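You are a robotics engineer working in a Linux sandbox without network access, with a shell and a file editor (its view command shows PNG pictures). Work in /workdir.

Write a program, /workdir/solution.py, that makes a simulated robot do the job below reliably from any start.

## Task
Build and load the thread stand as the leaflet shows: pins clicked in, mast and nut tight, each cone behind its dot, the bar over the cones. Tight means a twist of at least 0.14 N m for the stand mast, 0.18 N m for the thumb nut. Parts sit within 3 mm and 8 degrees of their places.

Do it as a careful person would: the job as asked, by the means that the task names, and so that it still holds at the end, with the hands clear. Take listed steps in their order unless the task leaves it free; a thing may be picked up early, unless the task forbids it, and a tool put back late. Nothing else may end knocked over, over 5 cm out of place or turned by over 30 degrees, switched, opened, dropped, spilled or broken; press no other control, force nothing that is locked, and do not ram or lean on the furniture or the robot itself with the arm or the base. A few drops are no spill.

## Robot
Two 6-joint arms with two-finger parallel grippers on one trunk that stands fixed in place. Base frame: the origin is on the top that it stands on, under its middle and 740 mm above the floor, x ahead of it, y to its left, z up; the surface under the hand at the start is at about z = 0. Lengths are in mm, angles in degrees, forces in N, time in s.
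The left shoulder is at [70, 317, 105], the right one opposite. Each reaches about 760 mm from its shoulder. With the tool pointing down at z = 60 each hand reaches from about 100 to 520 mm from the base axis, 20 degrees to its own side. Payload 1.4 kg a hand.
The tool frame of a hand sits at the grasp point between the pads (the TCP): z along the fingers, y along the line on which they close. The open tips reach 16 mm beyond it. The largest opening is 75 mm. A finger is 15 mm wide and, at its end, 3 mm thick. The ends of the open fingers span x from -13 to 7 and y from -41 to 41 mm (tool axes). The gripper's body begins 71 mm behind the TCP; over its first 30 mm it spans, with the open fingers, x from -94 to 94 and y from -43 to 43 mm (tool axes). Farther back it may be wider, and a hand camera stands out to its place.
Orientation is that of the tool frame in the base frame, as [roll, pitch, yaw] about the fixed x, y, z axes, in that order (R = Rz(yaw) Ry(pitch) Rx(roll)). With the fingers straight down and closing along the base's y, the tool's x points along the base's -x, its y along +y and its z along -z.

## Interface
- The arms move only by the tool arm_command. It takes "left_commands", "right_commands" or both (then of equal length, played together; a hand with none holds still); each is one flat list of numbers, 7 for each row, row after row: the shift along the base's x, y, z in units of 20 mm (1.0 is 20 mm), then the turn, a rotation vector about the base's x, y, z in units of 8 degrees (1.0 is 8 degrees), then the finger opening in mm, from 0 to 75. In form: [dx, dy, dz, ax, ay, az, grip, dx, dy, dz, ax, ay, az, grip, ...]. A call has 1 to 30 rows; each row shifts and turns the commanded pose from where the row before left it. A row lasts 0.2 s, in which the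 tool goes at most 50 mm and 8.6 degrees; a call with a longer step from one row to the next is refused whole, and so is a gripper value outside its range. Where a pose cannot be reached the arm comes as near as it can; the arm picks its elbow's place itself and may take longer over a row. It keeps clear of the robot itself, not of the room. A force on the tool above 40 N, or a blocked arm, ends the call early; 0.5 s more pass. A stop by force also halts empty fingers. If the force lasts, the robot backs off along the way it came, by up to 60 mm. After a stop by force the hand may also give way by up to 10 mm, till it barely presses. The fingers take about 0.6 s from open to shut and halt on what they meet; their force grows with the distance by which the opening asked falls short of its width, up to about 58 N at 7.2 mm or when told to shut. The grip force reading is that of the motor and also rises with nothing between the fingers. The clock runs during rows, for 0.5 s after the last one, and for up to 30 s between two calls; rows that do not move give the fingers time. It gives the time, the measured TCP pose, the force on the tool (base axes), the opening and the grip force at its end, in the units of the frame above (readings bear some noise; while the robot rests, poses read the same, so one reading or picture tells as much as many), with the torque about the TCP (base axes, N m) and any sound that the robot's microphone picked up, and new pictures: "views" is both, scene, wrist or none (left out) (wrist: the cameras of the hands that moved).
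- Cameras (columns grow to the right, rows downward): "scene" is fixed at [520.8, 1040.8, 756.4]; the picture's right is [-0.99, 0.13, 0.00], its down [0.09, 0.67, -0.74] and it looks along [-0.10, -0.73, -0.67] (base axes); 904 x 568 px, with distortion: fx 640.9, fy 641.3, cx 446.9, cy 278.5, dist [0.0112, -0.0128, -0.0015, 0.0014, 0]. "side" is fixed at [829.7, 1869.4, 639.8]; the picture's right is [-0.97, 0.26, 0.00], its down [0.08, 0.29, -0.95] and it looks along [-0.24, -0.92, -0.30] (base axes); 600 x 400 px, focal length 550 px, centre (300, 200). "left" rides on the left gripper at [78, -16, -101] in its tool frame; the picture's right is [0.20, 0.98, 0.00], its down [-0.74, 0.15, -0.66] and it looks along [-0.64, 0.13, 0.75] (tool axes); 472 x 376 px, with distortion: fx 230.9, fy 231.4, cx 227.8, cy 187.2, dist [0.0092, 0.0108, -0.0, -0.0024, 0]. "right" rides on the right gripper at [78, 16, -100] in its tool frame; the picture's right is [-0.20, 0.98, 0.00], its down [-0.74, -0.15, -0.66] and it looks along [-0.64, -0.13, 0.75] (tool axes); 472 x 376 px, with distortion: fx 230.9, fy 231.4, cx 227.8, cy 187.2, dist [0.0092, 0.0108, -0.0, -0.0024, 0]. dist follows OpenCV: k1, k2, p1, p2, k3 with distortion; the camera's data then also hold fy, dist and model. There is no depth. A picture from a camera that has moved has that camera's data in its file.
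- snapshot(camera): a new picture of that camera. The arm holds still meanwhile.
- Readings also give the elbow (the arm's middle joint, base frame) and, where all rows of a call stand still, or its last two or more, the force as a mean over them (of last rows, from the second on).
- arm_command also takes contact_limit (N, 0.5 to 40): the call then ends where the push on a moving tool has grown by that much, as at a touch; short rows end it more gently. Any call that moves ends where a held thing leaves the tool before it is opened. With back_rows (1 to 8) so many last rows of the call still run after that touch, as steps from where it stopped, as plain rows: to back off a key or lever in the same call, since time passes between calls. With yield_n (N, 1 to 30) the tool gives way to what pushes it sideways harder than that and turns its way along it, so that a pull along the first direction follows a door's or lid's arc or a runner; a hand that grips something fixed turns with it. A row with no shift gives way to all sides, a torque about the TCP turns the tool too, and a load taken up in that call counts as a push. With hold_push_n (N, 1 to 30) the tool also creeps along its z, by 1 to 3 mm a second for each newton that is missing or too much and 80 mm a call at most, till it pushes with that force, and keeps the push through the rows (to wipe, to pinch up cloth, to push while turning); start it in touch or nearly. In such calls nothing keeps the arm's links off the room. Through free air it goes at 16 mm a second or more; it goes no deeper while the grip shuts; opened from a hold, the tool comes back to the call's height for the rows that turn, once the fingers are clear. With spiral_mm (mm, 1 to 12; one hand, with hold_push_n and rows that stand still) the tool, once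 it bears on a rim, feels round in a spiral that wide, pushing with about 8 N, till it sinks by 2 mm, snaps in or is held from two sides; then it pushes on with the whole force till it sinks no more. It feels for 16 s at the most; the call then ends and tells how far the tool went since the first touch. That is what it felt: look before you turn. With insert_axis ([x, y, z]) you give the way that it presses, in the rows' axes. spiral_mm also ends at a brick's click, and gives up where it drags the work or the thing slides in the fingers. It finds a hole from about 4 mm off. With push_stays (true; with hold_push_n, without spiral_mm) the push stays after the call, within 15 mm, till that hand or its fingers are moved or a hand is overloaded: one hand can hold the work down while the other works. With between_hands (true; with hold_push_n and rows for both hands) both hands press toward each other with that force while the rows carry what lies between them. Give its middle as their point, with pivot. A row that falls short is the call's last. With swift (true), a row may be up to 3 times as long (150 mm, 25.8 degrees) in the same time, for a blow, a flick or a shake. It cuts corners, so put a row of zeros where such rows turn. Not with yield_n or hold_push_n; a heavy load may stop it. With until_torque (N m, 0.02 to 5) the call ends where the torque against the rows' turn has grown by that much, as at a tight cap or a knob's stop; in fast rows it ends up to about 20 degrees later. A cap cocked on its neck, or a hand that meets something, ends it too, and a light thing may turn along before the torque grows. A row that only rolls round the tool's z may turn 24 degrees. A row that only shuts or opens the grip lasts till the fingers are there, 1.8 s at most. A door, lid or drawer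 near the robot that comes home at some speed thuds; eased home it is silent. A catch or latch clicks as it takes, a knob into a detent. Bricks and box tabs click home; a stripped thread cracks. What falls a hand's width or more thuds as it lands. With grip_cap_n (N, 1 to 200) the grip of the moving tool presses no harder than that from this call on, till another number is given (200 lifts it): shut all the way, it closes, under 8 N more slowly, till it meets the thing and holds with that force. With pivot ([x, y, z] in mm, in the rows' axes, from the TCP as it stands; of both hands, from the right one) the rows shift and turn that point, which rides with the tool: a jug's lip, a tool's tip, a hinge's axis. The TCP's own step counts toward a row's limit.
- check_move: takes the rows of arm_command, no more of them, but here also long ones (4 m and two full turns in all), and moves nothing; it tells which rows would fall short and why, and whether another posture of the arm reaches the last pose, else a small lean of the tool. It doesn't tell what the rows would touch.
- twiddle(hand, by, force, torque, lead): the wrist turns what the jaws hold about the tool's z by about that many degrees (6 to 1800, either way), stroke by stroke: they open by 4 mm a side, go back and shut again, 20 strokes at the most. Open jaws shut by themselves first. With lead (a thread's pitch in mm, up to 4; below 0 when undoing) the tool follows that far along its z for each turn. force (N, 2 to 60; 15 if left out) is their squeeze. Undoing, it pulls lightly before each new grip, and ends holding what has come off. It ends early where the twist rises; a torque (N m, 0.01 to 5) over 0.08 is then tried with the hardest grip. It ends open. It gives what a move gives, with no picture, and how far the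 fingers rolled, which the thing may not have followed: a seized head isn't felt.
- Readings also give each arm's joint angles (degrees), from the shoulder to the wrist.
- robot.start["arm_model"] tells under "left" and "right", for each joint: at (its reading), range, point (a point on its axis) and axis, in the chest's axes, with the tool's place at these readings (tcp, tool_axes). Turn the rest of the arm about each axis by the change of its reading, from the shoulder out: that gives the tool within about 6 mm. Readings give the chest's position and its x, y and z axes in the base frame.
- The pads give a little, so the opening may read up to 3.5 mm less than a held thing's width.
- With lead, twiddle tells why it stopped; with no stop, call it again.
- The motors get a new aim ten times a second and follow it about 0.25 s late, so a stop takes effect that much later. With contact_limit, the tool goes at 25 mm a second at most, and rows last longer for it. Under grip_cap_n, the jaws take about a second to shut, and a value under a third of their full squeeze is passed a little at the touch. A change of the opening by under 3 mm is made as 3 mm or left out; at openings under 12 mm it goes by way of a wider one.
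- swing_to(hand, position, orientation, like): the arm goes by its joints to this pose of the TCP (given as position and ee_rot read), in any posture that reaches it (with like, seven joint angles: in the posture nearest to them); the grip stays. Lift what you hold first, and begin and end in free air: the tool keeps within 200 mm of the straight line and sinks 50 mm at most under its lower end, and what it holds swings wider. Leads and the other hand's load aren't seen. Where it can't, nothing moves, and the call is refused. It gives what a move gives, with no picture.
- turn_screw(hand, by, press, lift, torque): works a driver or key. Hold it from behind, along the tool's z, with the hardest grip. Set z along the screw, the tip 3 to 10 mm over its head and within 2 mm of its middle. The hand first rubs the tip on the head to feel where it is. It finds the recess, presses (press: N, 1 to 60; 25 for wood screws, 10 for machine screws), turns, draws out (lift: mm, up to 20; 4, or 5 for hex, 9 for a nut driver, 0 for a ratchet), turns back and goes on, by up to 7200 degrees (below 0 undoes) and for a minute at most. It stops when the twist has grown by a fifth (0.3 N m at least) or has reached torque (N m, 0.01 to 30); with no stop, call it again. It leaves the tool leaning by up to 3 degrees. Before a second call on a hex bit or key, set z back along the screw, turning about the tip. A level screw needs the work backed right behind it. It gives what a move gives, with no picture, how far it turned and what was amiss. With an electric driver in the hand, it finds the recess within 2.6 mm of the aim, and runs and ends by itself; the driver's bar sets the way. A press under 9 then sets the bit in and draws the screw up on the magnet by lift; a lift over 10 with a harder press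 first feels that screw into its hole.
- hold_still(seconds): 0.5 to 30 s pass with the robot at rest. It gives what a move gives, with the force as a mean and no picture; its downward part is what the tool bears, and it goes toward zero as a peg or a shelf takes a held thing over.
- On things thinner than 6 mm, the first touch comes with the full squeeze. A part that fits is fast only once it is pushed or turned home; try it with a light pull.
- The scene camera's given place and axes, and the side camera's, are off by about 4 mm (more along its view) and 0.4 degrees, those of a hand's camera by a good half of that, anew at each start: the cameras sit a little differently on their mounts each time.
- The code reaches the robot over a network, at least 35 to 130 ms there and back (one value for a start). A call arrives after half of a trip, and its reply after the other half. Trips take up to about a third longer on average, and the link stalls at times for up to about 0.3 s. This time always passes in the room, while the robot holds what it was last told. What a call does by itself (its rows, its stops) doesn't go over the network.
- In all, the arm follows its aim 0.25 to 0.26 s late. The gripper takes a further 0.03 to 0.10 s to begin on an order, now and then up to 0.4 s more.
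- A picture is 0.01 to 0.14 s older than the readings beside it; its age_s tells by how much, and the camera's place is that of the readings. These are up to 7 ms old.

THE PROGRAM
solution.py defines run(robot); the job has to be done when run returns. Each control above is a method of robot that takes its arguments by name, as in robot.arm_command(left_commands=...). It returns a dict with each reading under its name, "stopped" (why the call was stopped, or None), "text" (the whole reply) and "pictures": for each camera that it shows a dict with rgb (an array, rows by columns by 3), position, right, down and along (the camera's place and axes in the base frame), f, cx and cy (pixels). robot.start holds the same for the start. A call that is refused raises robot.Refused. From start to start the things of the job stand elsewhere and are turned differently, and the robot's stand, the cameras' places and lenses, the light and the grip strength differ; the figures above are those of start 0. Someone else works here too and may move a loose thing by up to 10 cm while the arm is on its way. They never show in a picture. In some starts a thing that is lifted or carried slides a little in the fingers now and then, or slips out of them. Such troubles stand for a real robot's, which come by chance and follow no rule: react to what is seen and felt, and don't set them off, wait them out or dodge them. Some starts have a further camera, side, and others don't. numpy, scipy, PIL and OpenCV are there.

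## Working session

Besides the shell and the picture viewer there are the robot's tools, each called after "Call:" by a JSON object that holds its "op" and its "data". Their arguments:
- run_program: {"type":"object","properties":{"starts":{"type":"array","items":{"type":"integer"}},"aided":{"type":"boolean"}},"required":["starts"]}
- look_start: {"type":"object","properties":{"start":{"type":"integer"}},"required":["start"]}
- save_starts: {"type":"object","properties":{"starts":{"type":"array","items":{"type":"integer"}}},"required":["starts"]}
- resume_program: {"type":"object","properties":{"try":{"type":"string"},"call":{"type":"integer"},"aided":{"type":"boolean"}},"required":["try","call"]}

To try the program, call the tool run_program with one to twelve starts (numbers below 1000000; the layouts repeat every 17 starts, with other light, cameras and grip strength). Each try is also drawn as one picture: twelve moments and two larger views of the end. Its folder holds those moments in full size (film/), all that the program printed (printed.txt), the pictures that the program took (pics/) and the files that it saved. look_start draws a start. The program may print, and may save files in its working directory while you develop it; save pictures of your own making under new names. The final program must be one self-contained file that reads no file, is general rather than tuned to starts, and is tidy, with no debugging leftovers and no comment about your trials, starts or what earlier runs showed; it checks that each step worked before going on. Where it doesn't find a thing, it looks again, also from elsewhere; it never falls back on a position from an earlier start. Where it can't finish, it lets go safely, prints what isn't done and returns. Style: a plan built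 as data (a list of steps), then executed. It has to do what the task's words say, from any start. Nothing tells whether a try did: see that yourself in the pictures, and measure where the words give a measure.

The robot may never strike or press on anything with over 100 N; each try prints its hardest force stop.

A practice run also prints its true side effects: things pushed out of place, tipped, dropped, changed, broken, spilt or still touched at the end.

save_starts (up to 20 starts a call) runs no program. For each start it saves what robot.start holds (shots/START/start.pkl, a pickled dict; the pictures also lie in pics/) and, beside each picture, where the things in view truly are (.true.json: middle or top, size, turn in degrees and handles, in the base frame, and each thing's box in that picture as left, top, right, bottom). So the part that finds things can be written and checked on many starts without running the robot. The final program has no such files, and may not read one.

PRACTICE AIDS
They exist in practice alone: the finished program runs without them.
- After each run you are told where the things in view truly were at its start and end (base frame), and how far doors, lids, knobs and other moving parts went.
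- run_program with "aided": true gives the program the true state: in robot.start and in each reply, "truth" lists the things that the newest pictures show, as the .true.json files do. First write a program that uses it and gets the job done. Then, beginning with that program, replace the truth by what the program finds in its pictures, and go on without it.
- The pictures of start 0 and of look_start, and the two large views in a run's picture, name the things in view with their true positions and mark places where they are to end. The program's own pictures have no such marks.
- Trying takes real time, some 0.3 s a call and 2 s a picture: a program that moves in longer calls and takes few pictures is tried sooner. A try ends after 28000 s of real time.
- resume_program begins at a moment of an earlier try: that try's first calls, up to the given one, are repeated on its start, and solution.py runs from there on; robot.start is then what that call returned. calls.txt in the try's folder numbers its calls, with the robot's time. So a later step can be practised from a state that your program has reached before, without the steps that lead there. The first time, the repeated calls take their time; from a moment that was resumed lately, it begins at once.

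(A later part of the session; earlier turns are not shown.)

```bash
cd /workdir && cat dev/src/30_belief.py dev/src/50_world.py
```

```text
# ---------------------------------------------------------------- what is known, and how well

class Belief:
    """The joint covariance of all frames' errors."""

    def __init__(self):
        self.cov = np.zeros((0, 0))
        self.frames = []

    def admit(self, frame, sigma):
        start = len(self.cov)
        self.cov = np.pad(self.cov, (0, len(sigma)))
        frame.index = np.arange(start, len(self.cov))
        self.frames.append(frame)
        self.reset(frame.index, sigma)

    def reset(self, index, sigma):
        self.cov[index] = 0
        self.cov[:, index] = 0
        self.loosen(index, sigma)

    def loosen(self, index, sigma):
        self.cov[index, index] += np.square(sigma)

    def nudge(self, change):
        for frame in self.frames:
            if change[frame.index].any():
                frame.nudge(change[frame.index])

    def observe(self, slopes, miss, sigma):
        """Learn that slopes @ errors equals miss."""
        slopes = np.atleast_2d(slopes)
        gain = self.cov @ slopes.T @ np.linalg.inv(
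            slopes @ self.cov @ slopes.T + np.eye(len(slopes)) * np.square(sigma))
        self.cov = self.cov - gain @ slopes @ self.cov
        self.nudge(gain @ np.atleast_1d(miss))

    def drop_last(self):
        start = self.frames.pop().index[0]
        self.cov = self.cov[:start, :start]

    def save(self):
        return self.cov.copy(), [frame.value.copy() for frame in self.frames]

    def restore(self, saved):
        self.cov = saved[0].copy()
        for frame, value in zip(self.frames, saved[1]):
            frame.value = value.copy()


def spread(xy=0.0, z=0.0, tilt=0.0, yaw=0.0):
    return np.array([xy, xy, z, tilt * DEG, tilt * DEG, yaw * DEG])


def twists_at(twists, point):
    """Twists with their shift taken at a point instead of the origin."""
    return np.vstack([twists[:3] - np.cross(point, twists[3:].T).T, twists[3:]])


class Frame:
    """An uncertain pose relative to a parent frame (None: the robot's base frame)."""

    def __init__(self, belief, parent, value, sigma):
        self.belief, self.parent, self.value = belief, parent, value
        belief.admit(self, sigma)

    def pose(self):
        return self.parent.pose() @ self.value if self.parent else self.value

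    def at(self, point=(0, 0, 0)):
        return carry(self.pose(), point)

    def nudge(self, change):
        self.value = self.value @ pose(change[:3], rot(change[3:]))

    def twists(self):
        """How each error moves this frame: rows of shift at the base's origin, then of turn."""
        out = self.parent.twists() if self.parent else np.zeros((6, len(self.belief.cov)))
        T = self.pose()
        out[:3, self.index[:3]] = out[3:, self.index[3:]] = T[:3, :3]
        out[:3, self.index[3:]] = np.cross(T[:3, 3], T[:3, :3].T).T
        return out


class Fixed:
    """A pose that is taken as sure relative to a frame."""

    def __init__(self, parent, T):
        self.parent, self.value, self.twists = parent, inv(parent.pose()) @ T, parent.twists

    def pose(self):
        return self.parent.pose() @ self.value


class Joints:
    """An arm's read angles, put right by a lasting offset and a changing play in each joint and by
    an error of its base. The errors cancel at the TCP in the posture in which it was zeroed."""

    OFFSET = np.array([0.5, 0.6, 0.9, 3.0, 1.4, 2.6])
    PLAY = np.array([0.15, 0.15, 0.2, 0.3, 0.3, 0.25])
    ZEROED = np.array([0.5, 25, 74, 82, 90, 0.5])

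    def __init__(self, belief, side):
        self.belief, self.side, self.q, self.value = belief, side, self.ZEROED, np.zeros(12)
        self.base = Frame(belief, None, pose(), spread(60, 60, 0.7, 0.05))
        self.cached = (None, None)
        belief.admit(self, np.r_[self.OFFSET, self.PLAY])
        belief.observe(twists_at(self.twists(), self.pose()[:3, 3])[:3], np.zeros(3), 1.5)

    def update(self, q):
        """Take a new reading; the play is forgotten as far as the joints have moved."""
        keep = np.exp(-(np.abs(q - self.q) + 0.1 * norm(q - self.q)) / 2) * 0.97
        play, cov = self.index[6:], self.belief.cov
        self.value[6:] *= keep
        cov[play] *= keep[:, None]
        cov[:, play] *= keep
        self.belief.loosen(play, self.PLAY * np.sqrt(1 - keep ** 2))
        self.q = q

    def error(self):
        return self.value[:6] + self.value[6:]

    def solved(self):
        q = self.q + self.error()
        if not np.array_equal(q, self.cached[0]):
            self.cached = q, [a[0] for a in forward(self.side, q)]
        return self.cached[1]

    def pose(self):
        return self.base.value @ self.solved()[0]

    def nudge(self, change):
        self.value = self.value + change

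    def twists(self):
        _, points, axes = self.solved()
        points, axes = carry(self.base.value, points), axes @ self.base.value[:3, :3].T
        out = self.base.twists()
        out[:, self.index] = np.tile(np.c_[np.cross(points, axes), axes].T * DEG, 2)
        return out


class Thing(Frame):
    """A thing on the table, on another thing or in a hand; its origin is the middle of its foot."""

    def __init__(self, belief, kind, parent, value, sigma, colour=None):
        super().__init__(belief, parent, value, sigma)
        self.kind, self.colour = kind, colour
        self.name = f"{colour} {kind}" if colour else kind
        self.shape = cone_shape(colour) if kind == "cone" else SHAPES[kind]

    def put(self, parent, value, sigma):
        """Forget the thing's place and give it a new one."""
        self.parent, self.value = parent, value
        self.belief.reset(self.index, sigma)

    def hand_over(self, parent):
        """From now on the thing rides with another frame; what is known of its place is kept."""
        T = self.pose()
        twists = twists_at(self.twists() - parent.twists(), T[:3, 3])
        change = np.eye(len(self.belief.cov))
        change[self.index] = np.vstack([T[:3, :3].T @ twists[:3], T[:3, :3].T @ twists[3:]])
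        self.belief.cov = change @ self.belief.cov @ change.T
        self.parent, self.value = parent, inv(parent.pose()) @ T

    def rides_on(self, other):
        return self.parent is other or isinstance(self.parent, Thing) and self.parent.rides_on(other)

    def outline(self, eye, step):
        return self.shape.outline(eye, step)


class Fingers:
    """The open fingers as a mark by which a hand's camera finds its place on the hand."""

    shape = None

    def __init__(self, tool, gap):
        self.pose, self.twists, self.gap = tool.pose, tool.twists, gap

    def outline(self, eye, step):
        rows = []
        for finger, (a, b) in itertools.product((-1, 1), FINGER_EDGES):
            points = (np.linspace(a, b, 16) + (0, self.gap / 2, 0)) * (1, finger, 1)
            tangent = unit(points[-1] - points[0])
            outward = finger * unit(np.cross(points[0] - eye, tangent))
            rows += [np.r_[p, tangent, outward, CONTRAST["dark"], 0] for p in points]
        return np.array(rows)


# ---------------------------------------------------------------- the robot and its surroundings

LOOSE = [("holder", None)] * 4 + [("cone", c) for c in THREAD_COLOURS] \
    + [("bar", None), ("nut", None), ("cushion", None)]
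IN_RACK = [("mast", pose((0, RACK_MAST, RACK_FLOOR)), spread(0.6, 0.1, 0.7))] \
    + [("pin", pose((0, y, RACK_FLOOR)), spread(0.5, 0.1, 1)) for y in RACK_PINS]
LEAFLET_ON_EASEL = pose((-55, 0, 130), rot((0, -60 * DEG, 0)))


class Arm:
    """An arm's read joint angles (q), those it was told (aim), and where its tool truly is."""

    def __init__(self, belief, side, start):
        self.side, self.held, self.grip = side, None, OPEN
        self.joints = Joints(belief, side)
        self.read(start)
        self.tool = Frame(belief, self.joints, pose(), spread(1, 1, 0.3, 0.3))
        mount = inv(self.joints.pose()) @ camera_pose(start["pictures"][side])
        self.camera = Frame(belief, self.tool, mount, spread(2, 3.5, 0.25, 0.25))
        self.aim = self.q.copy()
        self.lag = np.outer([-1, 1], [0.3, 0.6, 0.7, 0.6, 0.45, 0.45])

    def angles_in(self, reply):
        R = Rotation.from_euler("xyz", reply[f"{self.side}_ee_rot"], degrees=True).as_matrix()
        q = inverse(self.side, pose(reply[f"{self.side}_position"], R))[0]
        coarse = np.delete(reply[f"{self.side}_joint angles"], 2)
        return q if np.abs(q - coarse).max() < 1.5 else coarse

    def read(self, reply):
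        self.q, self.gap = self.angles_in(reply), reply[f"{self.side}_finger_gap"]
        self.force = np.array(reply[f"{self.side}_force"])
        self.torque = np.array(reply[f"{self.side}_torque"])
        self.joints.update(self.q)

    def angles_for(self, T):
        """The readings at which the tool truly is at these poses."""
        T = inv(self.joints.base.value) @ T @ inv(self.tool.value)
        return inverse(self.side, T) - self.joints.error()

    def tool_at(self, q):
        T = forward(self.side, q + self.joints.error())[0]
        return self.joints.base.value @ T @ self.tool.value

    def balls_at(self, q, hand):
        """The given balls of the hand followed by those of the links, for rows of readings."""
        T, points, axes = forward(self.side, q + self.joints.error())
        T = self.joints.base.value @ T @ self.tool.value
        points += (carry(self.joints.base.value, points) - points) * np.c_[[0, 0, 0.5, 1, 1, 1]]
        centres = hand[:, :3] @ T[:, :3, :3].transpose(0, 2, 1) + T[:, None, :3, 3]
        radii = np.broadcast_to(hand[:, 3:], (len(T), len(hand), 1))
        return np.concatenate([np.dstack([centres, radii]), link_balls(points, axes, self.side)], 1)

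    def balls(self):
        return np.vstack([self.balls_at(self.q, hand_balls(self.side, self.gap))[0],
                          foot_balls(self.side)])


class World:
    """Keeps track of the robot and the things from readings and pictures."""

    def __init__(self, robot):
        self.robot, self.belief, start = robot, Belief(), robot.start
        self.arms = {side: Arm(self.belief, side, start) for side in SIGN}
        self.table = Frame(self.belief, None, pose(), spread(12, yaw=0.6))
        self.scene = Frame(self.belief, self.table, camera_pose(start["pictures"]["scene"]),
                           spread(4, 7, 0.4, 0.4))
        self.gains = {name: np.ones(3) for name in start["pictures"]}
        self.things, self.plate, self.rack, self.dots = [], None, None, None
        for side, arm in self.arms.items():
            view = self.view(side, start["pictures"][side])
            fit(self.belief, view, [Fingers(arm.tool, arm.gap)], [])

    def call(self, control, **arguments):
        reply = getattr(self.robot, control)(**arguments)
        if "left_position" in reply:
            for arm in self.arms.values():
                arm.read(reply)
        return reply

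    def other(self, arm):
        return self.arms["left" if arm.side == "right" else "right"]

    def all(self, kind, colour=None):
        return [t for t in self.things if t.kind == kind and t.colour == colour]

    def add(self, kind, parent, value, sigma, colour=None):
        self.things.append(Thing(self.belief, kind, parent, value, sigma, colour))
        return self.things[-1]

    def view(self, name, picture):
        arm = self.arms.get(name)
        balls = np.vstack([POLE_BALLS] + [a.balls() for a in self.arms.values() if a is not arm])
        view = View(picture, arm.camera if arm else self.scene, balls)
        if arm:
            view.covered = view.silhouette(carry(arm.tool.pose(), piece)
                                           for piece in hand_outlines(name, arm.gap))
        self.gains[name] = view.balance(self.gains[name])
        return view

    def look(self, name, picture=None):
        """Take a picture and learn from it; view.support tells how well each thing fitted."""
        picture = picture or self.call("snapshot", camera=name)["pictures"][name]
        view = self.view(name, picture)
        for thing in self.things:
            if thing.parent is self.table:
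                self.belief.loosen(thing.index, spread(0.1, yaw=0.03))
        self.match(view, [t for t in self.things if t.kind != "easel"], 0.4)
        if name in self.arms:
            view.camera = Fixed(self.table, view.pose())
        note("look", name, view)  # DBG
        return view

    def match(self, view, group, needed, leeway=1000.0):
        support = fit(self.belief, view, group, self.things, needed, leeway) if group else []
        view.support.update(zip(group, support))
        return support

    def trial(self, views, group, needed=0.55, leeway=10.0):
        """Fit a group to views; returns its number of visible outline points and the share of
        them that lie on edges, both counted over the views that show it best."""
        ranked = sorted(views, key=lambda view: -len(Edges(view, group, self.things)))[:3]
        for view in ranked:
            self.match(view, group, needed, leeway)
        support = [s for view in ranked for s in Edges(view, group, self.things).support()]
        count = sum(n for n, _ in support)
        return count, sum(n * share for n, share in support) / max(count, 1)

    def best_of(self, views, group, poses, needed=0.62, enough=0.85):
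        """Move the first of a group to that one of the poses from which the group fits best."""
        best, kept, saved = needed, None, self.belief.save()
        for T in poses:
            group[0].put(self.table, inv(self.table.pose()) @ T,
                         spread(40, 0.1, 0.03, 4 * bool(group[0].shape.slabs)))
            count, share = self.trial(views, group)
            if count >= 25 and share > best:
                best, kept = share, self.belief.save()
            self.belief.restore(saved)
            if best > enough:
                break
        if kept:
            self.belief.restore(kept)
        return kept is not None

    def vacant(self, T, group):
        """Whether a thing could stand at T without cutting into others or the robot's feet."""
        point = carry(T, [(0, 0, 4)])
        feet = np.vstack([POLE_BALLS[:1], *(foot_balls(side)[:1] for side in SIGN)])
        return (norm(feet[:, :2] - point[:, :2]) > 60).all() and all(
            other.shape.distance(carry(inv(other.pose()), point))[0] > 8
            for other in self.things if other not in group)

    def locate(self, views, thing):
        """Look for a thing all over the table; it keeps its old place if it is not found."""
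        group = [thing] + [t for t in self.things if t.rides_on(thing)]
        search = Search(views, [t for t in self.things if t not in group])
        if thing.kind == "rack":
            return self.best_of(views, group, search.racks(), 0.5, 0.65)
        poses = [T for T in search.places(thing.kind, thing.colour) if self.vacant(T, group)]
        if thing.kind == "plate":
            poses = [T @ pose(yaw=yaw) for T in poses[:2] for yaw in (0, 180)]
            return self.best_of(views, group, poses, 0.65, 1)
        return self.best_of(views, group, poses[:5])

    def discover(self, views, kind, colour=None, riders=()):
        """Add a thing, with those that ride on it, if the views show one."""
        count = len(self.things)
        thing = self.add(kind, self.table, pose((0, 0, -500)), spread(), colour)
        for rider, value, sigma in riders:
            self.add(rider, thing, value, sigma)
        if self.locate(views, thing):
            return thing
        while len(self.things) > count:
            gone = self.things.pop()
            for view in views:
                view.support.pop(gone, None)
            self.belief.drop_last()
        return None
```

```bash
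cd /workdir && cat dev/src/60_move.py dev/src/65_survey.py
```

```text
# ---------------------------------------------------------------- keeping clear

BACK_OF_TABLE = 350.0  # in the plate's frame
TRAVEL_MARGIN = 18.0


class Space:
    """The room that one arm has with its fingers at some gap. With work (a thing and a pose for it),
    the empty hand is at that thing, and its fingertips may come close to what lies under it."""

    def __init__(self, world, arm, gap, floor=0.0, alone=False, work=None):
        self.arm, self.floor = arm, floor
        self.hand, poses = hand_balls(arm.side, gap), {t: t.pose() for t in world.things}
        if work:
            poses.update([work])
        elif arm.held:
            balls = arm.held.shape.balls()
            balls[:, :3] = carry(arm.held.value, balls[:, :3])
            self.hand = np.vstack([self.hand, balls])
            del poses[arm.held]
        self.slack = np.r_[(self.hand[:, 2] > -10) * 9.0 * bool(work), np.zeros(LINK_BALLS)]
        self.solids = [(inv(T), t.shape, bool(work) and t.shape.distance(
            carry(inv(T), [work[1][:3, 3]]))[0] < 15) for t, T in poses.items()]
        self.back = inv(world.plate.pose())[0] if world.plate else np.zeros(4)
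        other = world.other(arm)
        self.robot = np.vstack([POLE_BALLS, foot_balls(other.side) if alone else other.balls()])

    def clearance(self, q):
        """The least distance from anything, for rows of readings; -99 where out of range."""
        q = np.atleast_2d(q)
        out, valid = np.full(len(q), -99.0), joint_margin(q) > 1.5
        if not valid.any():
            return out
        balls = self.arm.balls_at(q[valid], self.hand)
        centres, radii = balls[..., :3].reshape(-1, 3), balls[..., 3].ravel()
        slack = np.tile(self.slack, len(balls))
        gaps = np.minimum(centres[:, 2] + slack,
                          BACK_OF_TABLE - centres @ self.back[:3] - self.back[3])
        for to_local, shape, under in self.solids:
            local = carry(to_local, centres)
            near = ((local[:, 2] < shape.height + radii + 40)
                    & (norm(local[:, :2]) < shape.radius + radii + 40))
            if near.any():
                gaps[near] = np.minimum(gaps[near], shape.distance(local[near]) + under * slack[near])
        gaps = (gaps - radii).reshape(len(balls), -1)
        count = len(self.hand)
        hand = balls[:, :count]
        low = (hand[..., 2] - hand[..., 3] + self.slack[:count]).min(1) - self.floor
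        outer = np.concatenate([hand[:, ::3], balls[:, count - 1:]], 1)
        apart = cdist(outer[..., :3].reshape(-1, 3), self.robot[:, :3]) - self.robot[:, 3]
        apart = (apart.min(1).reshape(len(balls), -1) - outer[..., 3]).min(1) - 12
        foot = np.broadcast_to(foot_balls(self.arm.side), (len(balls), 2, 4))
        own = np.concatenate([balls[:, -10:], foot], 1)
        inner = (norm(hand[:, :, None, :3] - own[:, None, :, :3]) - hand[:, :, None, 3]
                 - own[:, None, :, 3]).min((1, 2))
        out[valid] = np.min([gaps.min(1), low, apart, inner], 0)
        return out

    def marks(self, q):
        """A few points of the arm, side by side, whose shift measures the length of a move."""
        balls = self.arm.balls_at(q, np.array([(0, 0, 0, 0), (80, 0, -100, 0), (0, 60, -60, 0)]))
        return balls[:, [0, 1, 2, 5], :3].reshape(len(balls), -1) / 2

    def passable(self, a, b, margin, ends=(99, 99)):
        """Whether the straight way in joint space is clear; near tight ends less will do."""
        length = norm(np.diff(self.marks(np.linspace(a, b, 5)), axis=0)).sum()
        t = np.linspace(0, 1, 3 + int(length / 9))
        needed = np.minimum(margin, np.minimum(ends[0] - 1 + 0.12 * length * t,
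                                               ends[1] - 1 + 0.12 * length * (1 - t)))
        q = a + t[:, None] * (b - a)
        return all((self.clearance(q[k::4]) > needed[k::4]).all() for k in (2, 0, 1, 3))

    def route(self, start, goal, rng, margin=TRAVEL_MARGIN):
        """The shortest clear chain of postures over a random road map, or None."""
        ends = self.clearance([start, goal])
        if self.passable(start, goal, margin, ends):
            return [goal]
        near = []
        for T in self.arm.tool_at(np.array([start, goal])):
            for k in range(70):
                by = rng.normal(size=3) * k * [0.8, 0.8, 0] + UP * rng.uniform(10, 50 + 2 * k)
                lean = -T[:3, 1] * rng.uniform(0, 0.5 * k) * DEG + UP * rng.normal() * k * 0.4 * DEG
                near.append(shifted(turned(T, lean, T[:3, 3]), by))
        nodes = np.vstack([self.arm.angles_for(np.array(near)), postures(self.arm, rng, 250)])
        nodes = np.vstack([start, goal, nodes[self.clearance(nodes) > margin + 3]])
        ends = np.r_[ends, np.full(len(nodes), 99)]
        marks = self.marks(nodes)
        cost, clear = cdist(marks, marks) + 0.6 * cdist(nodes, nodes) + 25, set()
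        cost *= 1 + cost / 3000
        for _ in range(500):
            length, before = dijkstra(cost, indices=1, return_predecessors=True)
            if not np.isfinite(length[0]):
                break
            chain = [0]
            while chain[-1] != 1:
                chain.append(before[chain[-1]])
            for a, b in zip(chain, chain[1:]):
                if (a, b) not in clear and not self.passable(*nodes[[a, b]], margin, ends[[a, b]]):
                    cost[a, b] = cost[b, a] = 0
                    break
                clear.add((a, b))
            else:
                return list(nodes[chain[1:]])
        return None


def postures(arm, rng, count, heights=(130, 380), reach=(170, 520)):
    """Random postures with the fingers' closing line level."""
    azimuth = -SIGN[arm.side] * rng.uniform(-75, 100, count)
    poses = [tool_pose(arm_base(arm.side) * [1, 1, 0] + rng.uniform(*reach) * towards(a)
                       + UP * rng.uniform(*heights), a + rng.normal() * 35, rng.uniform(5, 65))
             for a in azimuth]
    q = arm.angles_for(np.array(poses))
    return q[(joint_margin(q) > 4) & (q[:, 1] > -40)]


# ---------------------------------------------------------------- moving

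def rows_along(side, start, path, pace):
    """The angles at which the rows end that lead through a list of angles, easing in and out."""
    fine = np.vstack([start] + [np.linspace(a, b, 2 + int(np.abs(b - a).max() * 2))[1:]
                                for a, b in zip([start, *path], path)])
    T = forward(side, fine)[0]
    turns = Rotation.from_matrix(T[1:, :3, :3] @ T[:-1, :3, :3].transpose(0, 2, 1)).magnitude()
    steps = np.maximum(norm(np.diff(T[:, :3, 3], axis=0)), turns / DEG * 5.5)
    steps = np.maximum(steps, np.abs(np.diff(fine, axis=0)).max(1) * 4.5) + 1e-9
    way = np.r_[0, np.cumsum(steps)]
    middle = way[1:] - steps / 2
    speed = np.minimum(pace, np.sqrt(40 + 22 * np.minimum(middle, way[-1] - middle)))
    clock = np.r_[0, np.cumsum(steps / speed)]
    ticks = np.linspace(0, clock[-1], 2 + int(clock[-1]))[1:]
    return np.stack([np.interp(ticks, clock, angles) for angles in fine.T], 1)


def commands(side, start, ends, grips):
    T = forward(side, np.vstack([start, ends]))[0]
    turns = Rotation.from_matrix(T[1:, :3, :3] @ T[:-1, :3, :3].transpose(0, 2, 1)).as_rotvec()
    rows = np.c_[np.diff(T[:, :3, 3], axis=0) / 20, turns / DEG / 8, np.broadcast_to(grips, len(ends))]
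    return {f"{side}_commands": rows.ravel().tolist()}


class Mover(World):
    """Moves the arms: along planned routes, along lines, and in fine steps."""

    def __init__(self, robot):
        super().__init__(robot)
        self.rng = np.random.default_rng(0)

    def play(self, arm, ends, grips=None, **options):
        """Command one row for each set of angles."""
        grips = np.broadcast_to(np.clip(arm.grip if grips is None else grips, 0, OPEN), len(ends))
        for k in range(0, len(ends), 30):
            part = slice(k, k + 30)
            reply = self.call("arm_command", **options,
                              **commands(arm.side, arm.aim, ends[part], grips[part]))
            arm.aim, arm.grip = ends[part][-1], float(grips[part][-1])
            if reply["stopped"] or "out of reach" in reply["text"]:
                arm.aim = arm.q.copy()
                return {**reply, "stopped": reply["stopped"] or "out of reach"}
        return reply

    def follow(self, arm, path, pace=40.0, **options):
        reply = self.play(arm, rows_along(arm.side, arm.aim, path, pace), **options)
        if reply["stopped"] and not options:
            raise Trouble(f"the {arm.side} arm was stopped: {reply['stopped']}")
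        return reply

    def set_grip(self, arm, gap, **options):
        return self.play(arm, arm.aim[None], gap, **options)

    def line(self, arm, T):
        """Readings along the straight line from the tool's pose to T."""
        start = arm.tool.pose()
        count = 1 + int(norm(T[:3, 3] - start[:3, 3]) / 10 + angle_between(start, T) / 4)
        q = arm.angles_for(np.array([blend(start, T, (k + 1) / count) for k in range(count)]))
        if joint_margin(q).min() < 0:
            raise Trouble(f"the {arm.side} arm cannot reach along its line")
        return q

    def steer(self, arm, T, pace=12.0, **options):
        """Go straight to T, leading each joint by as much as its friction made it lag before."""
        before, path = arm.q, self.line(arm, T)
        steps = np.diff(np.vstack([before, path]), axis=0)
        aims, aim = [], arm.aim
        for q, step in zip(path, steps):
            aim = np.where(np.abs(step) < 0.03, aim + step, q + np.where(step > 0, *arm.lag[::-1]))
            aims.append(aim)
        reply = self.follow(arm, aims, pace, **options)
        if not options:
            way, lag = np.sign(steps[-1]), arm.aim - arm.q
            stuck = (arm.q - before) * way < 0.03
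            for j in np.flatnonzero(np.abs(steps[-1]) >= 0.03):
                k = int(way[j] > 0)
                arm.lag[k, j] = lag[j] + 0.05 * way[j] if stuck[j] else \
                    0.3 * arm.lag[k, j] + 0.7 * lag[j]
        return reply

    def settle(self, arm, T, within, point=(0, 0, 0), tries=8):
        """Steer until a point of the tool is that near to where T has it, sideways."""
        for _ in range(tries):
            miss = carry(T, point) - arm.tool.at(point)
            note("  settle", miss, angle_between(T, arm.tool.pose()), arm.angles_for(T)[0] - arm.q)  # DBG
            if norm(miss[:2]) < within and abs(miss[2]) < 2 + within \
                    and angle_between(T, arm.tool.pose()) < 1.5:
                return True
            self.steer(arm, T)
        return False

    def travel(self, arm, goal, gap=None, floor=0.0):
        """Go to a posture by a clear route; the other arm makes way if it has to."""
        gap = arm.gap if gap is None else gap
        for attempt in range(4):
            space = Space(self, arm, max(gap, arm.gap), floor=floor)
            apart = Space(self, arm, max(gap, arm.gap), floor=floor, alone=True)
            if attempt == 1 or space.clearance(goal) < min(apart.clearance(goal)[0], 35):
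                self.make_way(self.other(arm), arm, goal, floor)
                space = Space(self, arm, max(gap, arm.gap), floor=floor)
            path = space.route(arm.q, goal, self.rng, TRAVEL_MARGIN - 3 * attempt)
            if path:
                if not arm.held:
                    arm.grip = gap
                return self.follow(arm, path, 28 if arm.held else 42)
        raise Trouble(f"there is no clear way for the {arm.side} arm")

    def make_way(self, arm, user, goal, floor=0.0):
        """Draw an arm back to a posture far from where the other one is and wants to be."""
        space = Space(self, arm, arm.gap, floor=floor)
        q = postures(arm, self.rng, 400, (240, 320), (170, 300))
        q = q[space.clearance(q) > TRAVEL_MARGIN + 12]
        wanted = user.balls_at(np.linspace(user.q, goal, 4), hand_balls(user.side, OPEN)[::6])
        mine = arm.balls_at(q, space.hand[::6])
        apart = cdist(mine[..., :3].reshape(-1, 3), wanted[..., :3].reshape(-1, 3))
        merit = apart.reshape(len(q), -1).min(1).clip(0, 330) - 0.6 * np.abs(q[:, 0] - 10) \
            - 0.4 * np.abs(q[:, 4] - 90) - 0.3 * np.abs(q[:, 5])
        for k in np.argsort(-merit)[:3]:
            path = space.route(arm.q, q[k], self.rng)
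            if path:
                self.follow(arm, path)
                return

    def rise(self, arm):
        """Lift a hand from its first pose to above all that stands on the table."""
        T, base = arm.tool.pose(), arm_base(arm.side)
        azimuth = bearing(T[:3, 3] - base)
        lifted = tool_pose(T[:3, 3] + 55 * UP, bearing(-T[:3, 0]), 18)
        high = tool_pose(base * [1, 1, 0] + 290 * towards(azimuth) + 265 * UP, azimuth, 35)
        self.follow(arm, [*self.line(arm, lifted), arm.angles_for(high)[0]], 25)

    def vantage(self, arms, points, worth, floor=0.0):
        """The arm and posture from which a hand's camera sees the most worth of some points."""
        best = (0, None, None)
        for arm in arms:
            q = postures(arm, self.rng, 500, (max(floor, 60) + 30, 330), (150, 460))
            q = q[Space(self, arm, arm.gap, floor=floor).clearance(q) > TRAVEL_MARGIN + 4]
            for angles, T in zip(q, arm.tool_at(q) @ arm.camera.value):
                merit = worth @ sight(T, points) / (1 + norm(angles - arm.q) / 900)
                best = max(best, (merit, arm, angles), key=lambda entry: entry[0])
        return best[1:]


def sight(camera, points):
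    """How well a hand's camera shows points, in the part of its picture clear of the fingers."""
    x, y, z = carry(inv(camera), points).T
    rays = points - camera[:3, 3]
    steep = np.clip(-unit(rays)[:, 2] / 0.6, 0, 1)
    return ((np.abs(x) < 0.9 * z) & (y > -0.7 * z) & (y < -0.2 * z)) * steep \
        * np.clip(380 / norm(rays), 0, 1) ** 2


# ---------------------------------------------------------------- surveying the table

ABOVE_ALL = 205.0
TABLE_GRID = np.array([(x, y, 0.0) for x in range(60, 800, 40) for y in range(-680, 700, 40)])


class Surveyor(Mover):
    """Finds the things at the start, and again when one is not where it was."""

    def missing(self):
        wanted = [("plate", None), ("rack", None), *LOOSE]
        for thing in self.things:
            if (thing.kind, thing.colour) in wanted:
                wanted.remove((thing.kind, thing.colour))
        return wanted

    def take_stock(self, views):
        """Add all that the views show; big things first, as they hide or resemble small ones."""
        if not self.plate:
            self.plate = self.discover(views, "plate")
            if not self.plate:
                return
            self.add_leaflet(views)
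        self.rack = self.rack or self.discover(views, "rack", riders=IN_RACK)
        for kind, colour in dict.fromkeys(self.missing()):
            while (kind, colour) in self.missing() and self.rack and self.discover(views, kind, colour):
                pass
        order, votes = Search(views, []).dots(self.plate.pose())
        if not self.dots and votes.min() >= 10:
            self.dots, self.plate.shape = order, plate_shape(order)

    def add_leaflet(self, views):
        """The leaflet stands on its easel behind the plate."""
        easel = self.add("easel", self.table, pose(), spread())
        leaflet = self.add("leaflet", easel, LEAFLET_ON_EASEL, spread(1, 1, 0.5, 0.1))
        fits, saved = [], self.belief.save()
        for y in (-55, -115, 5):
            easel.put(self.table, self.plate.value @ pose((250, y, 0)), spread(25, yaw=4))
            count, share = self.trial(views, [leaflet], 0.45, 100)
            fits.append((count * share ** 3, self.belief.save()))
            self.belief.restore(saved)
        self.belief.restore(max(fits, key=lambda entry: entry[0])[1])

    def overlook(self, arms, points, worth, floor=0.0):
        """Look at some points with the hand's camera that can see them best."""
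        arm, q = self.vantage(arms, points, worth, floor)
        if arm:
            self.travel(arm, q, floor=floor)
        return self.look((arm or arms[0]).side)

    def open_ground(self):
        """Points of the table within reach, and not behind the plate's back edge."""
        points = TABLE_GRID[np.any([norm(TABLE_GRID - arm_base(s)) < 740 for s in SIGN], 0)]
        if self.plate:
            points = points[carry(inv(self.plate.pose()), points)[:, 0] < BACK_OF_TABLE - 40]
        for easel in self.all("easel"):
            points = points[easel.shape.distance(carry(inv(easel.pose()), points)) > 10]
        return points

    def survey(self):
        arms = list(self.arms.values())
        views = [self.view("scene", self.robot.start["pictures"]["scene"])]
        for arm in arms:
            self.rise(arm)
        views.append(self.look("scene"))
        self.take_stock(views)
        points = self.open_ground()
        worth = np.ones(len(points))
        for k in range(12):
            if k < len(arms) and self.plate:
                marks = self.plate.at([(x, y, 10) for x in (-60, 60) for y in (-170, -60, 60, 170)])
                views.append(self.overlook([arms[k]], marks, np.ones(len(marks)), ABOVE_ALL))
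            elif self.missing() or not self.dots:
                views.append(self.overlook(arms, points, worth, ABOVE_ALL))
            else:
                return
            worth *= 1 - 0.8 * sight(views[-1].pose(), points)
            self.take_stock(views)
        if self.missing() or not self.dots:
            raise Trouble(f"could not find: {[kind for kind, _ in self.missing()] or 'the dots'}")
```

```bash
cd /workdir && cat dev/src/70_grasp.py dev/src/80_hands.py dev/log.py dev/build.py dev/ed.py dev/rp.py dev/tw.py dev/ov.py; cat tmp/e2.py tmp/e3.py
```

```text
# ---------------------------------------------------------------- choosing how to hold things

@dataclass(frozen=True)
class Grip:
    """How a kind of thing is held."""
    height: float  # of the TCP above the thing's foot
    width: float  # of the thing between the pads
    squeeze: float
    lean: float  # the preferred angle between the fingers and the thing's axis
    spins: tuple = tuple(range(0, 360, 10))  # directions, in the thing's frame, to reach along

    @property
    def gap(self):
        return min(self.width + 28, OPEN)

    def tool(self, spin, lean):
        """The tool's pose in the thing's frame."""
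        return tool_pose((0, 0, self.height), spin, lean)


GRIPS = {"mast": Grip(134, 24, 200, 25), "pin": Grip(60, 12, 200, 15),
         "holder": Grip(26, 31, 30, 15), "cone": Grip(80, 44, 25, 20),
         "bar": Grip(20, 22, 200, 30, (90, 270)), "nut": Grip(20.5, 29, 200, 35),
         "cushion": Grip(24, 38, 25, 35)}
LEANS = np.arange(5, 56, 5.0)
GOOD_ENOUGH = 0.0


@dataclass
class Reach:
    """One way for an arm to have a thing in hand at some place."""
    merit: float
    arm: Arm = None
    lean: float = 0.0
    spin: float = 0.0
    standoff: np.ndarray = None  # from where the open hand comes, and whither it leaves


NO_REACH = Reach(-99.0)


def ease(q):
    """A penalty, zero or less, for postures near the arm's limits or with a much bent wrist."""
    q = np.nan_to_num(q)
    return -(0.8 * (12 - joint_margin(q)).clip(0) + 0.25 * (40 - q[..., 2]).clip(0)
             + 0.05 * np.abs(q[..., 4] - 90) + 0.02 * np.abs(q[..., 5]))


def reaches(world, arm, thing, T, rise, leans=LEANS, sweep=0):
    """For each lean, the best reach at a thing at T. The thing comes or leaves straight up by rise,
    and is turned by sweep to either side."""
    grip = GRIPS[thing.kind]
    space = Space(world, arm, grip.gap, alone=True, work=(thing, T))
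    options = list(itertools.product(leans, grip.spins))
    tools = np.array([T @ grip.tool(spin, lean) for lean, spin in options])
    merit = np.full(len(options), 99.0)

    def worth(poses):
        out, live = np.full(len(poses), -99.0), merit > -20
        q = arm.angles_for(poses[live])
        room = space.clearance(q)
        out[live] = np.where(room < 3, -99, 3 * (room - 9).clip(None, 0) + 0.5 * room.clip(9, 22)
                             + ease(q))
        return out

    def moved(by):
        out = tools.copy()
        out[:, :3, 3] += by
        return out

    for turn in {0, sweep, -sweep, sweep / 2, -sweep / 2}:
        merit = np.minimum(merit, worth(T @ pose(yaw=turn) @ inv(T) @ tools))
    for part in (1, 0.5):
        merit = np.minimum(merit, worth(moved(part * rise * UP)) + 3)
    top = max(carry(T, piece)[:, 2].max() for piece in thing.shape.hulls)
    ways = [np.outer(top + 40 - tools[:, 2, 3], UP),
            np.cross(UP, tools[:, :3, 1]) * (grip.width / 2 + 45) + 25 * UP]
    exits = [np.min([worth(moved(part * way)) + 4 * part for part in (1, 0.7, 0.35)], 0) - 2 * k
             for k, way in enumerate(ways)]
    merit = np.minimum(merit, np.max(exits, 0))
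    best = dict.fromkeys(leans, NO_REACH)
    for k, (lean, spin) in enumerate(options):
        if merit[k] > best[lean].merit:
            best[lean] = Reach(merit[k], arm, lean, spin, ways[np.argmax(exits, 0)[k]][k])
    return best


def best_carry(world, thing, source, target):
    """The merit of the best way to take a thing at one (pose, rise, sweep) and have it at another,
    and the two reaches."""
    best = (-99.0, NO_REACH, NO_REACH)
    for arm in world.arms.values():
        takes = reaches(world, arm, thing, *source[:2])
        leans = [lean for lean in LEANS if takes[lean].merit > -20]
        puts = reaches(world, arm, thing, *target[:2], leans, target[2]) if leans else {}
        for lean, put in puts.items():
            merits = takes[lean].merit, put.merit
            merit = min(merits) + 0.2 * max(merits) - 0.12 * abs(lean - GRIPS[thing.kind].lean)
            if merit > best[0]:
                best = (merit, takes[lean], put)
    return best


# ---------------------------------------------------------------- taking and putting

class Handler(Surveyor):
    """Takes things, brings them to their places by sight, and lets them go."""

    def take(self, thing, reach):
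        arm, grip = reach.arm, GRIPS[thing.kind]

        def goal(part=0.0):
            return shifted(thing.pose() @ grip.tool(reach.spin, reach.lean), part * reach.standoff)

        self.travel(arm, arm.angles_for(goal(1))[0], grip.gap)
        self.look(arm.side)
        self.steer(arm, goal(0.3))
        self.look(arm.side)
        self.settle(arm, goal(), 1.0)
        self.look(arm.side)
        self.settle(arm, goal(), 1.0)
        self.close_on(arm, thing)
        arm.spin = reach.spin

    def close_on(self, arm, thing):
        grip = GRIPS[thing.kind]
        self.set_grip(arm, 0, grip_cap_n=grip.squeeze)
        note("closed", thing.name, arm.gap, inv(arm.tool.pose()) @ thing.pose())  # DBG
        if not grip.width - 6 < arm.gap < grip.width + 4:
            raise Trouble(f"the fingers did not get hold of the {thing.name}")
        thing.hand_over(arm.tool)
        arm.held = thing
        self.belief.loosen(thing.index, spread(1, 0.3, 1, bool(thing.shape.slabs)))
        self.centre_in_hand(arm)

    def centre_in_hand(self, arm):
        """Learn that the pads hold the thing midway between them and square to them."""
        thing = arm.held
        height = GRIPS[thing.kind].height
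        points = [(0, 0, height - 40), (0, 0, height + 40)]
        if thing.shape.slabs:
            points += [(0, 40, height)]
        across = thing.value[1, :3]
        slopes = np.zeros((len(points), len(self.belief.cov)))
        slopes[:, thing.index] = [np.r_[across, np.cross(p, across)] for p in points]
        self.belief.observe(slopes, -carry(thing.value, points)[:, 1], 0.4)

    def holding_at(self, arm, T, spin):
        """The tool's pose that has the held thing at T, reaching along spin."""
        return T @ pose(yaw=spin - arm.spin) @ inv(arm.held.value)

    def lift(self, arm, by):
        self.steer(arm, shifted(arm.tool.pose(), by * UP))




import pickle, time, io, base64, zlib
np.set_printoptions(precision=2,suppress=True,linewidth=200)
LOG=None
def fmt(a):
    if isinstance(a,View): return ' '.join(f'{t.kind[:3]}{n}/{s:.1f}' for t,(n,s) in a.support.items() if n>12)
    if isinstance(a,float): return '%.2f'%a
    if isinstance(a,np.ndarray) and a.shape==(4,4): return 'P'+fmt(a[:3,3])+fmt(rotvec(a[:3,:3])/DEG)
    if isinstance(a,np.ndarray): return '['+' '.join('%.2f'%x for x in a.ravel())+']'
    return str(a)
def note(*a):
    if LOG is None: return
    LOG.txt.write(f'#{LOG.n} t{LOG.t:.0f} '+' '.join(map(fmt,a))+'\n');LOG.txt.flush()
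    if a[0]=='look' and LOG.w is not None:
        pickle.dump((LOG.n,a[1],a[2].pose(),[(t.kind,t.colour,t.pose()) for t in LOG.w.things]),LOG.bel);LOG.bel.flush()
class Log:
    def __init__(s,robot,n=0):
        global LOG;LOG=s
        s.r=robot;s.start=robot.start;s.Refused=robot.Refused;s.f=open('log.pkl','wb');s.n=n;s.t=0;s.w=None
        s.txt=open('notes.txt','w');s.bel=open('belief.pkl','wb')
        pickle.dump(('start',{},robot.start,n),s.f)
    def __getattr__(s,name):
        def f(**k):
            r=getattr(s.r,name)(**k);s.n+=1;s.t=r.get('t',s.t);s.last=r
            pickle.dump((name,k,r,s.n),s.f);s.f.flush()
            extra=[l for l in r.get('text','').split('\n') if l.strip() and not re.match(r'(t:|left_|right_|chest|(left|right) joints allow)',l)]
            if name!='snapshot' and (r.get('stopped') or extra): note('  REPLY',name,r.get('stopped'),extra)
            return r
        return f
class _P(pickle.Pickler):
    def persistent_id(s,o):
        if isinstance(o,type) and globals().get(o.__name__) is o and o.__name__!='Rotation': return o.__name__
        if o is LOG: return 'LOG'
class _U(pickle.Unpickler):
    def persistent_load(s,n): return globals()[n]
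def checkpoint(w,**extra):
    b=io.BytesIO();_P(b).dump((w,extra));open(f'cp{LOG.n}.txt','w').write(base64.b64encode(zlib.compress(b.getvalue())).decode());note('CHECKPOINT',LOG.n)
def restore(robot):
    Log(robot,STATE_N);w,extra=_U(io.BytesIO(zlib.decompress(base64.b64decode(STATE)))).load();LOG.w=w
    for t in w.things:
        t.shape=cone_shape(t.colour) if t.kind=='cone' else plate_shape(w.dots) if t.kind=='plate' else SHAPES[t.kind]
    return w,extra
def status(w,arm,tag=''):
    T,P,A=[x[0] for x in forward(arm.side,arm.q)];tau=np.cross(A,T[:3,3]-P)@arm.force/1000+A@arm.torque
    rel=inv(w.plate.pose())@arm.held.pose() if arm.held else inv(w.plate.pose())@arm.tool.pose()
    note(tag,'foot',rel[:3,3],'axis',rel[:2,2]/DEG,'lag',arm.aim-arm.q,'F',arm.force,'T',arm.torque,'tau',tau,'gap',arm.gap,'plate',w.plate.at()[:2],bearing(w.plate.pose()[:3,0]))
"""build.py [experiment.py [checkpoint file]] | final"""
import glob,sys,re
src=''.join(open(f).read() for f in sorted(glob.glob('/workdir/dev/src/*.py')))
log=open('/workdir/dev/log.py').read()
open('/workdir/dev/sol.py','w').write(src+log)
if sys.argv[1:]==['final']:
    open('/workdir/solution.py','w').write(''.join(l for l in src.splitlines(True) if not l.rstrip().endswith('# DBG')).rstrip()+'\n')
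elif len(sys.argv)>1:
    state=''
    if len(sys.argv)>2: state=f"STATE_N={re.search(r'cp(\d+)',sys.argv[2])[1]}\nSTATE='{open(sys.argv[2]).read()}'\n"
    open('/workdir/solution.py','w').write(src+log+open(sys.argv[1]).read()+state)
def sub(f,a,b,count=1):
    if '/' not in f:
        import glob;f=glob.glob(f'/workdir/dev/src/{f}*.py')[0]
    s=open(f).read();assert a in s,(f,a);open(f,'w').write(s.replace(a,b,count))
import sys;sys.path.insert(0,'/workdir/dev')
from vt import *
class R: pass
def world_of(L,cls=World):
    r=R();r.start=L[0][2];return cls(r)
def feed(w,e):
    if 'left_position' in e[2]:
        for a in w.arms.values(): a.read(e[2])
def tonepic(v):
    pal=np.array([(128,95,65),(110,110,110),(255,255,255),(0,0,0),(130,200,180),(255,100,170),(230,200,0),(0,160,0),(200,0,0),(0,0,220)],np.uint8)
    im=pal[v.tones()];im[v.hidden()>0]//=2;im[v.hidden()>0,2]+=90;return im
def aims(L):
    """yield (i, side, aim q, read q, joint torque) from a log, tracking the commanded pose"""
    w=world_of(L);C={s:forward(s,w.arms[s].q)[0][0] for s in SIGN}
    for i,e in enumerate(L[1:],1):
        if 'left_position' not in e[2]: continue
        feed(w,e)
        for s in SIGN:
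            rows=e[1].get(s+'_commands')
            if rows is None: continue
            for r in np.reshape(rows,(-1,7)): C[s]=pose(C[s][:3,3]+20*r[:3],rot(r[3:6]*8*DEG)@C[s][:3,:3])
            a=w.arms[s];T,P,A=[x[0] for x in forward(s,a.q)]
            tau=np.cross(A,T[:3,3]-P)@a.force/1000+A@a.torque
            if e[2]['stopped'] or 'out of reach' in e[2]['text']: C[s]=T;continue
            yield i,s,inverse(s,C[s])[0],a.q,tau
from rp import *
def layout(n,cls=Mover):
    r=R();r.start=pickle.load(open(f'/workdir/shots/{n}/start.pkl','rb'));w=cls(r)
    V=[w.view('scene',r.start['pictures']['scene'])];v=V[0]
    w.plate=pl=w.discover(V,'plate')
    TR=truth(n)
    for o in TR:
        k=KIND.get(o['name'])
        if k in (None,'pin','mast'): continue
        col=None
        if k=='cone':
            col=max([c for c in THREAD_COLOURS if not w.all('cone',c)],key=lambda c:sum(v.lookup(v.tones(),v.project(np.array([*o['centre'][:2],z])))==TONES.index(c) for z in range(10,100,5)))
        w.add(k,w.table,pose((*o['centre'][:2],0),yaw=o['yaw']-90),spread(.3,.05,.02,.3),col)
    m=[o for o in TR if o['name']=='stand mast'][0];ps=[o for o in TR if o['name']=='spool pin']
    d=np.mean([o['centre'][:2] for o in ps],0)-m['centre'][:2]
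    w.rack=w.add('rack',w.table,pose((*m['centre'][:2],0),yaw=bearing(d)-90)@pose((0,-RACK_MAST,0)),spread(.7,.05,.02,.5))
    for r,val,s in IN_RACK: w.add(r,w.rack,val,s)
    ea=w.add('easel',w.table,pl.pose()@pose((250,-55,0)),spread(25,0,0,4));lf=w.add('leaflet',ea,LEAFLET_ON_EASEL,spread(1,1,.5,.1))
    w.trial(V,[lf],.45,100)
    return w
"""ov.py RUN cams a b [cols scale] : pictures with the believed outlines"""
from rp import *
d=sys.argv[1];L=readlog(d);B=[]
with open(d+'/belief.pkl','rb') as f:
    while True:
        try: B.append(pickle.load(f))
        except EOFError: break
a,b=int(sys.argv[3]),int(sys.argv[4]);cols=int(sys.argv[5]) if len(sys.argv)>5 else 3;sc=float(sys.argv[6]) if len(sys.argv)>6 else 1.2
crop=eval(sys.argv[7]) if len(sys.argv)>7 else None
ims=[]
for n,c,T,things in B:
    if c not in sys.argv[2].split(',') or not a<=n<=b: continue
    p=[e for e in L if e[3]==n][-1][2]['pictures'][c];bl=Belief();v=View(p,Frame(bl,None,T,spread()),POLE_BALLS[:1]);v.raw=p['rgb']
    G=[Thing(bl,k,None,P,spread(),col) for k,col,P in things if k!='easel']
    im=draw(v,G,sc)
    if crop: x0,y0,x1,y1=[int(x*sc) for x in crop];im=im[y0:y1,x0:x1]
    ims.append(lab(im,f'{n}{c[0]}'))
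mont(ims,'/workdir/tmp/m.png',cols)
def run(robot):
    r=Log(robot);w=r.w=Handler(r);w.survey();checkpoint(w)
    t=w.all('mast')[0];T=lambda z:w.plate.pose()@pose((ROW_X,0,z))
    m,a,b=best_carry(w,t,(t.pose(),30,0),(T(BOSS_TOP),20,35));arm=a.arm;note('plan',m,arm.side,a.lean,a.spin,b.spin,a.standoff)
    w.take(t,a);status(w,arm,'taken');w.lift(arm,32);status(w,arm,'lifted');w.look(arm.side);note('inhand',t.value);checkpoint(w,b=b)
    w.travel(arm,arm.angles_for(w.holding_at(arm,T(STUD_TOP+15),b.spin))[0]);w.look(arm.side);status(w,arm,'above');note('inhand',t.value)
    for z,tol in ((6,.7),(3,.4)):
        w.settle(arm,w.holding_at(arm,T(STUD_TOP+z),b.spin),tol,t.value[:3,3]);w.look(arm.side);status(w,arm,'at');note('inhand',t.value)
    w.look('scene');status(w,arm,'scene')
    o=w.other(arm);w.overlook([o],w.plate.at([(ROW_X,0,40),(ROW_X,0,80)]),np.ones(2));status(w,arm,'other');note('inhand',t.value)
    checkpoint(w,b=b)
def run(robot):
    w,x=restore(robot);arm=w.arms['right']
    w.lift(arm,30);q0=arm.q.copy();w.play(arm,q0[None])
    way=np.array([1,1,-1,1,1,1.])
    for s,n in ((1,16),(-1,28),(1,26)):
        for k in range(n):
            w.play(arm,(arm.aim+s*.12*way)[None]);note('creep',(arm.aim-q0)*way,(arm.q-q0)*way,(arm.aim-arm.q)*way)
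    band=np.array([.35,.9,.9,.6,.45,.45])
    for off in (0,.3,.6,.3,0,-.3,-.6,0):
        amp=np.repeat(np.linspace(1.7,.6,6)*[1,-1,1,-1,1,-1],2)
        w.play(arm,q0+off*way+np.r_[amp,0][:,None]*band*way);note('dither',off,(arm.q-q0)*way-off)
```

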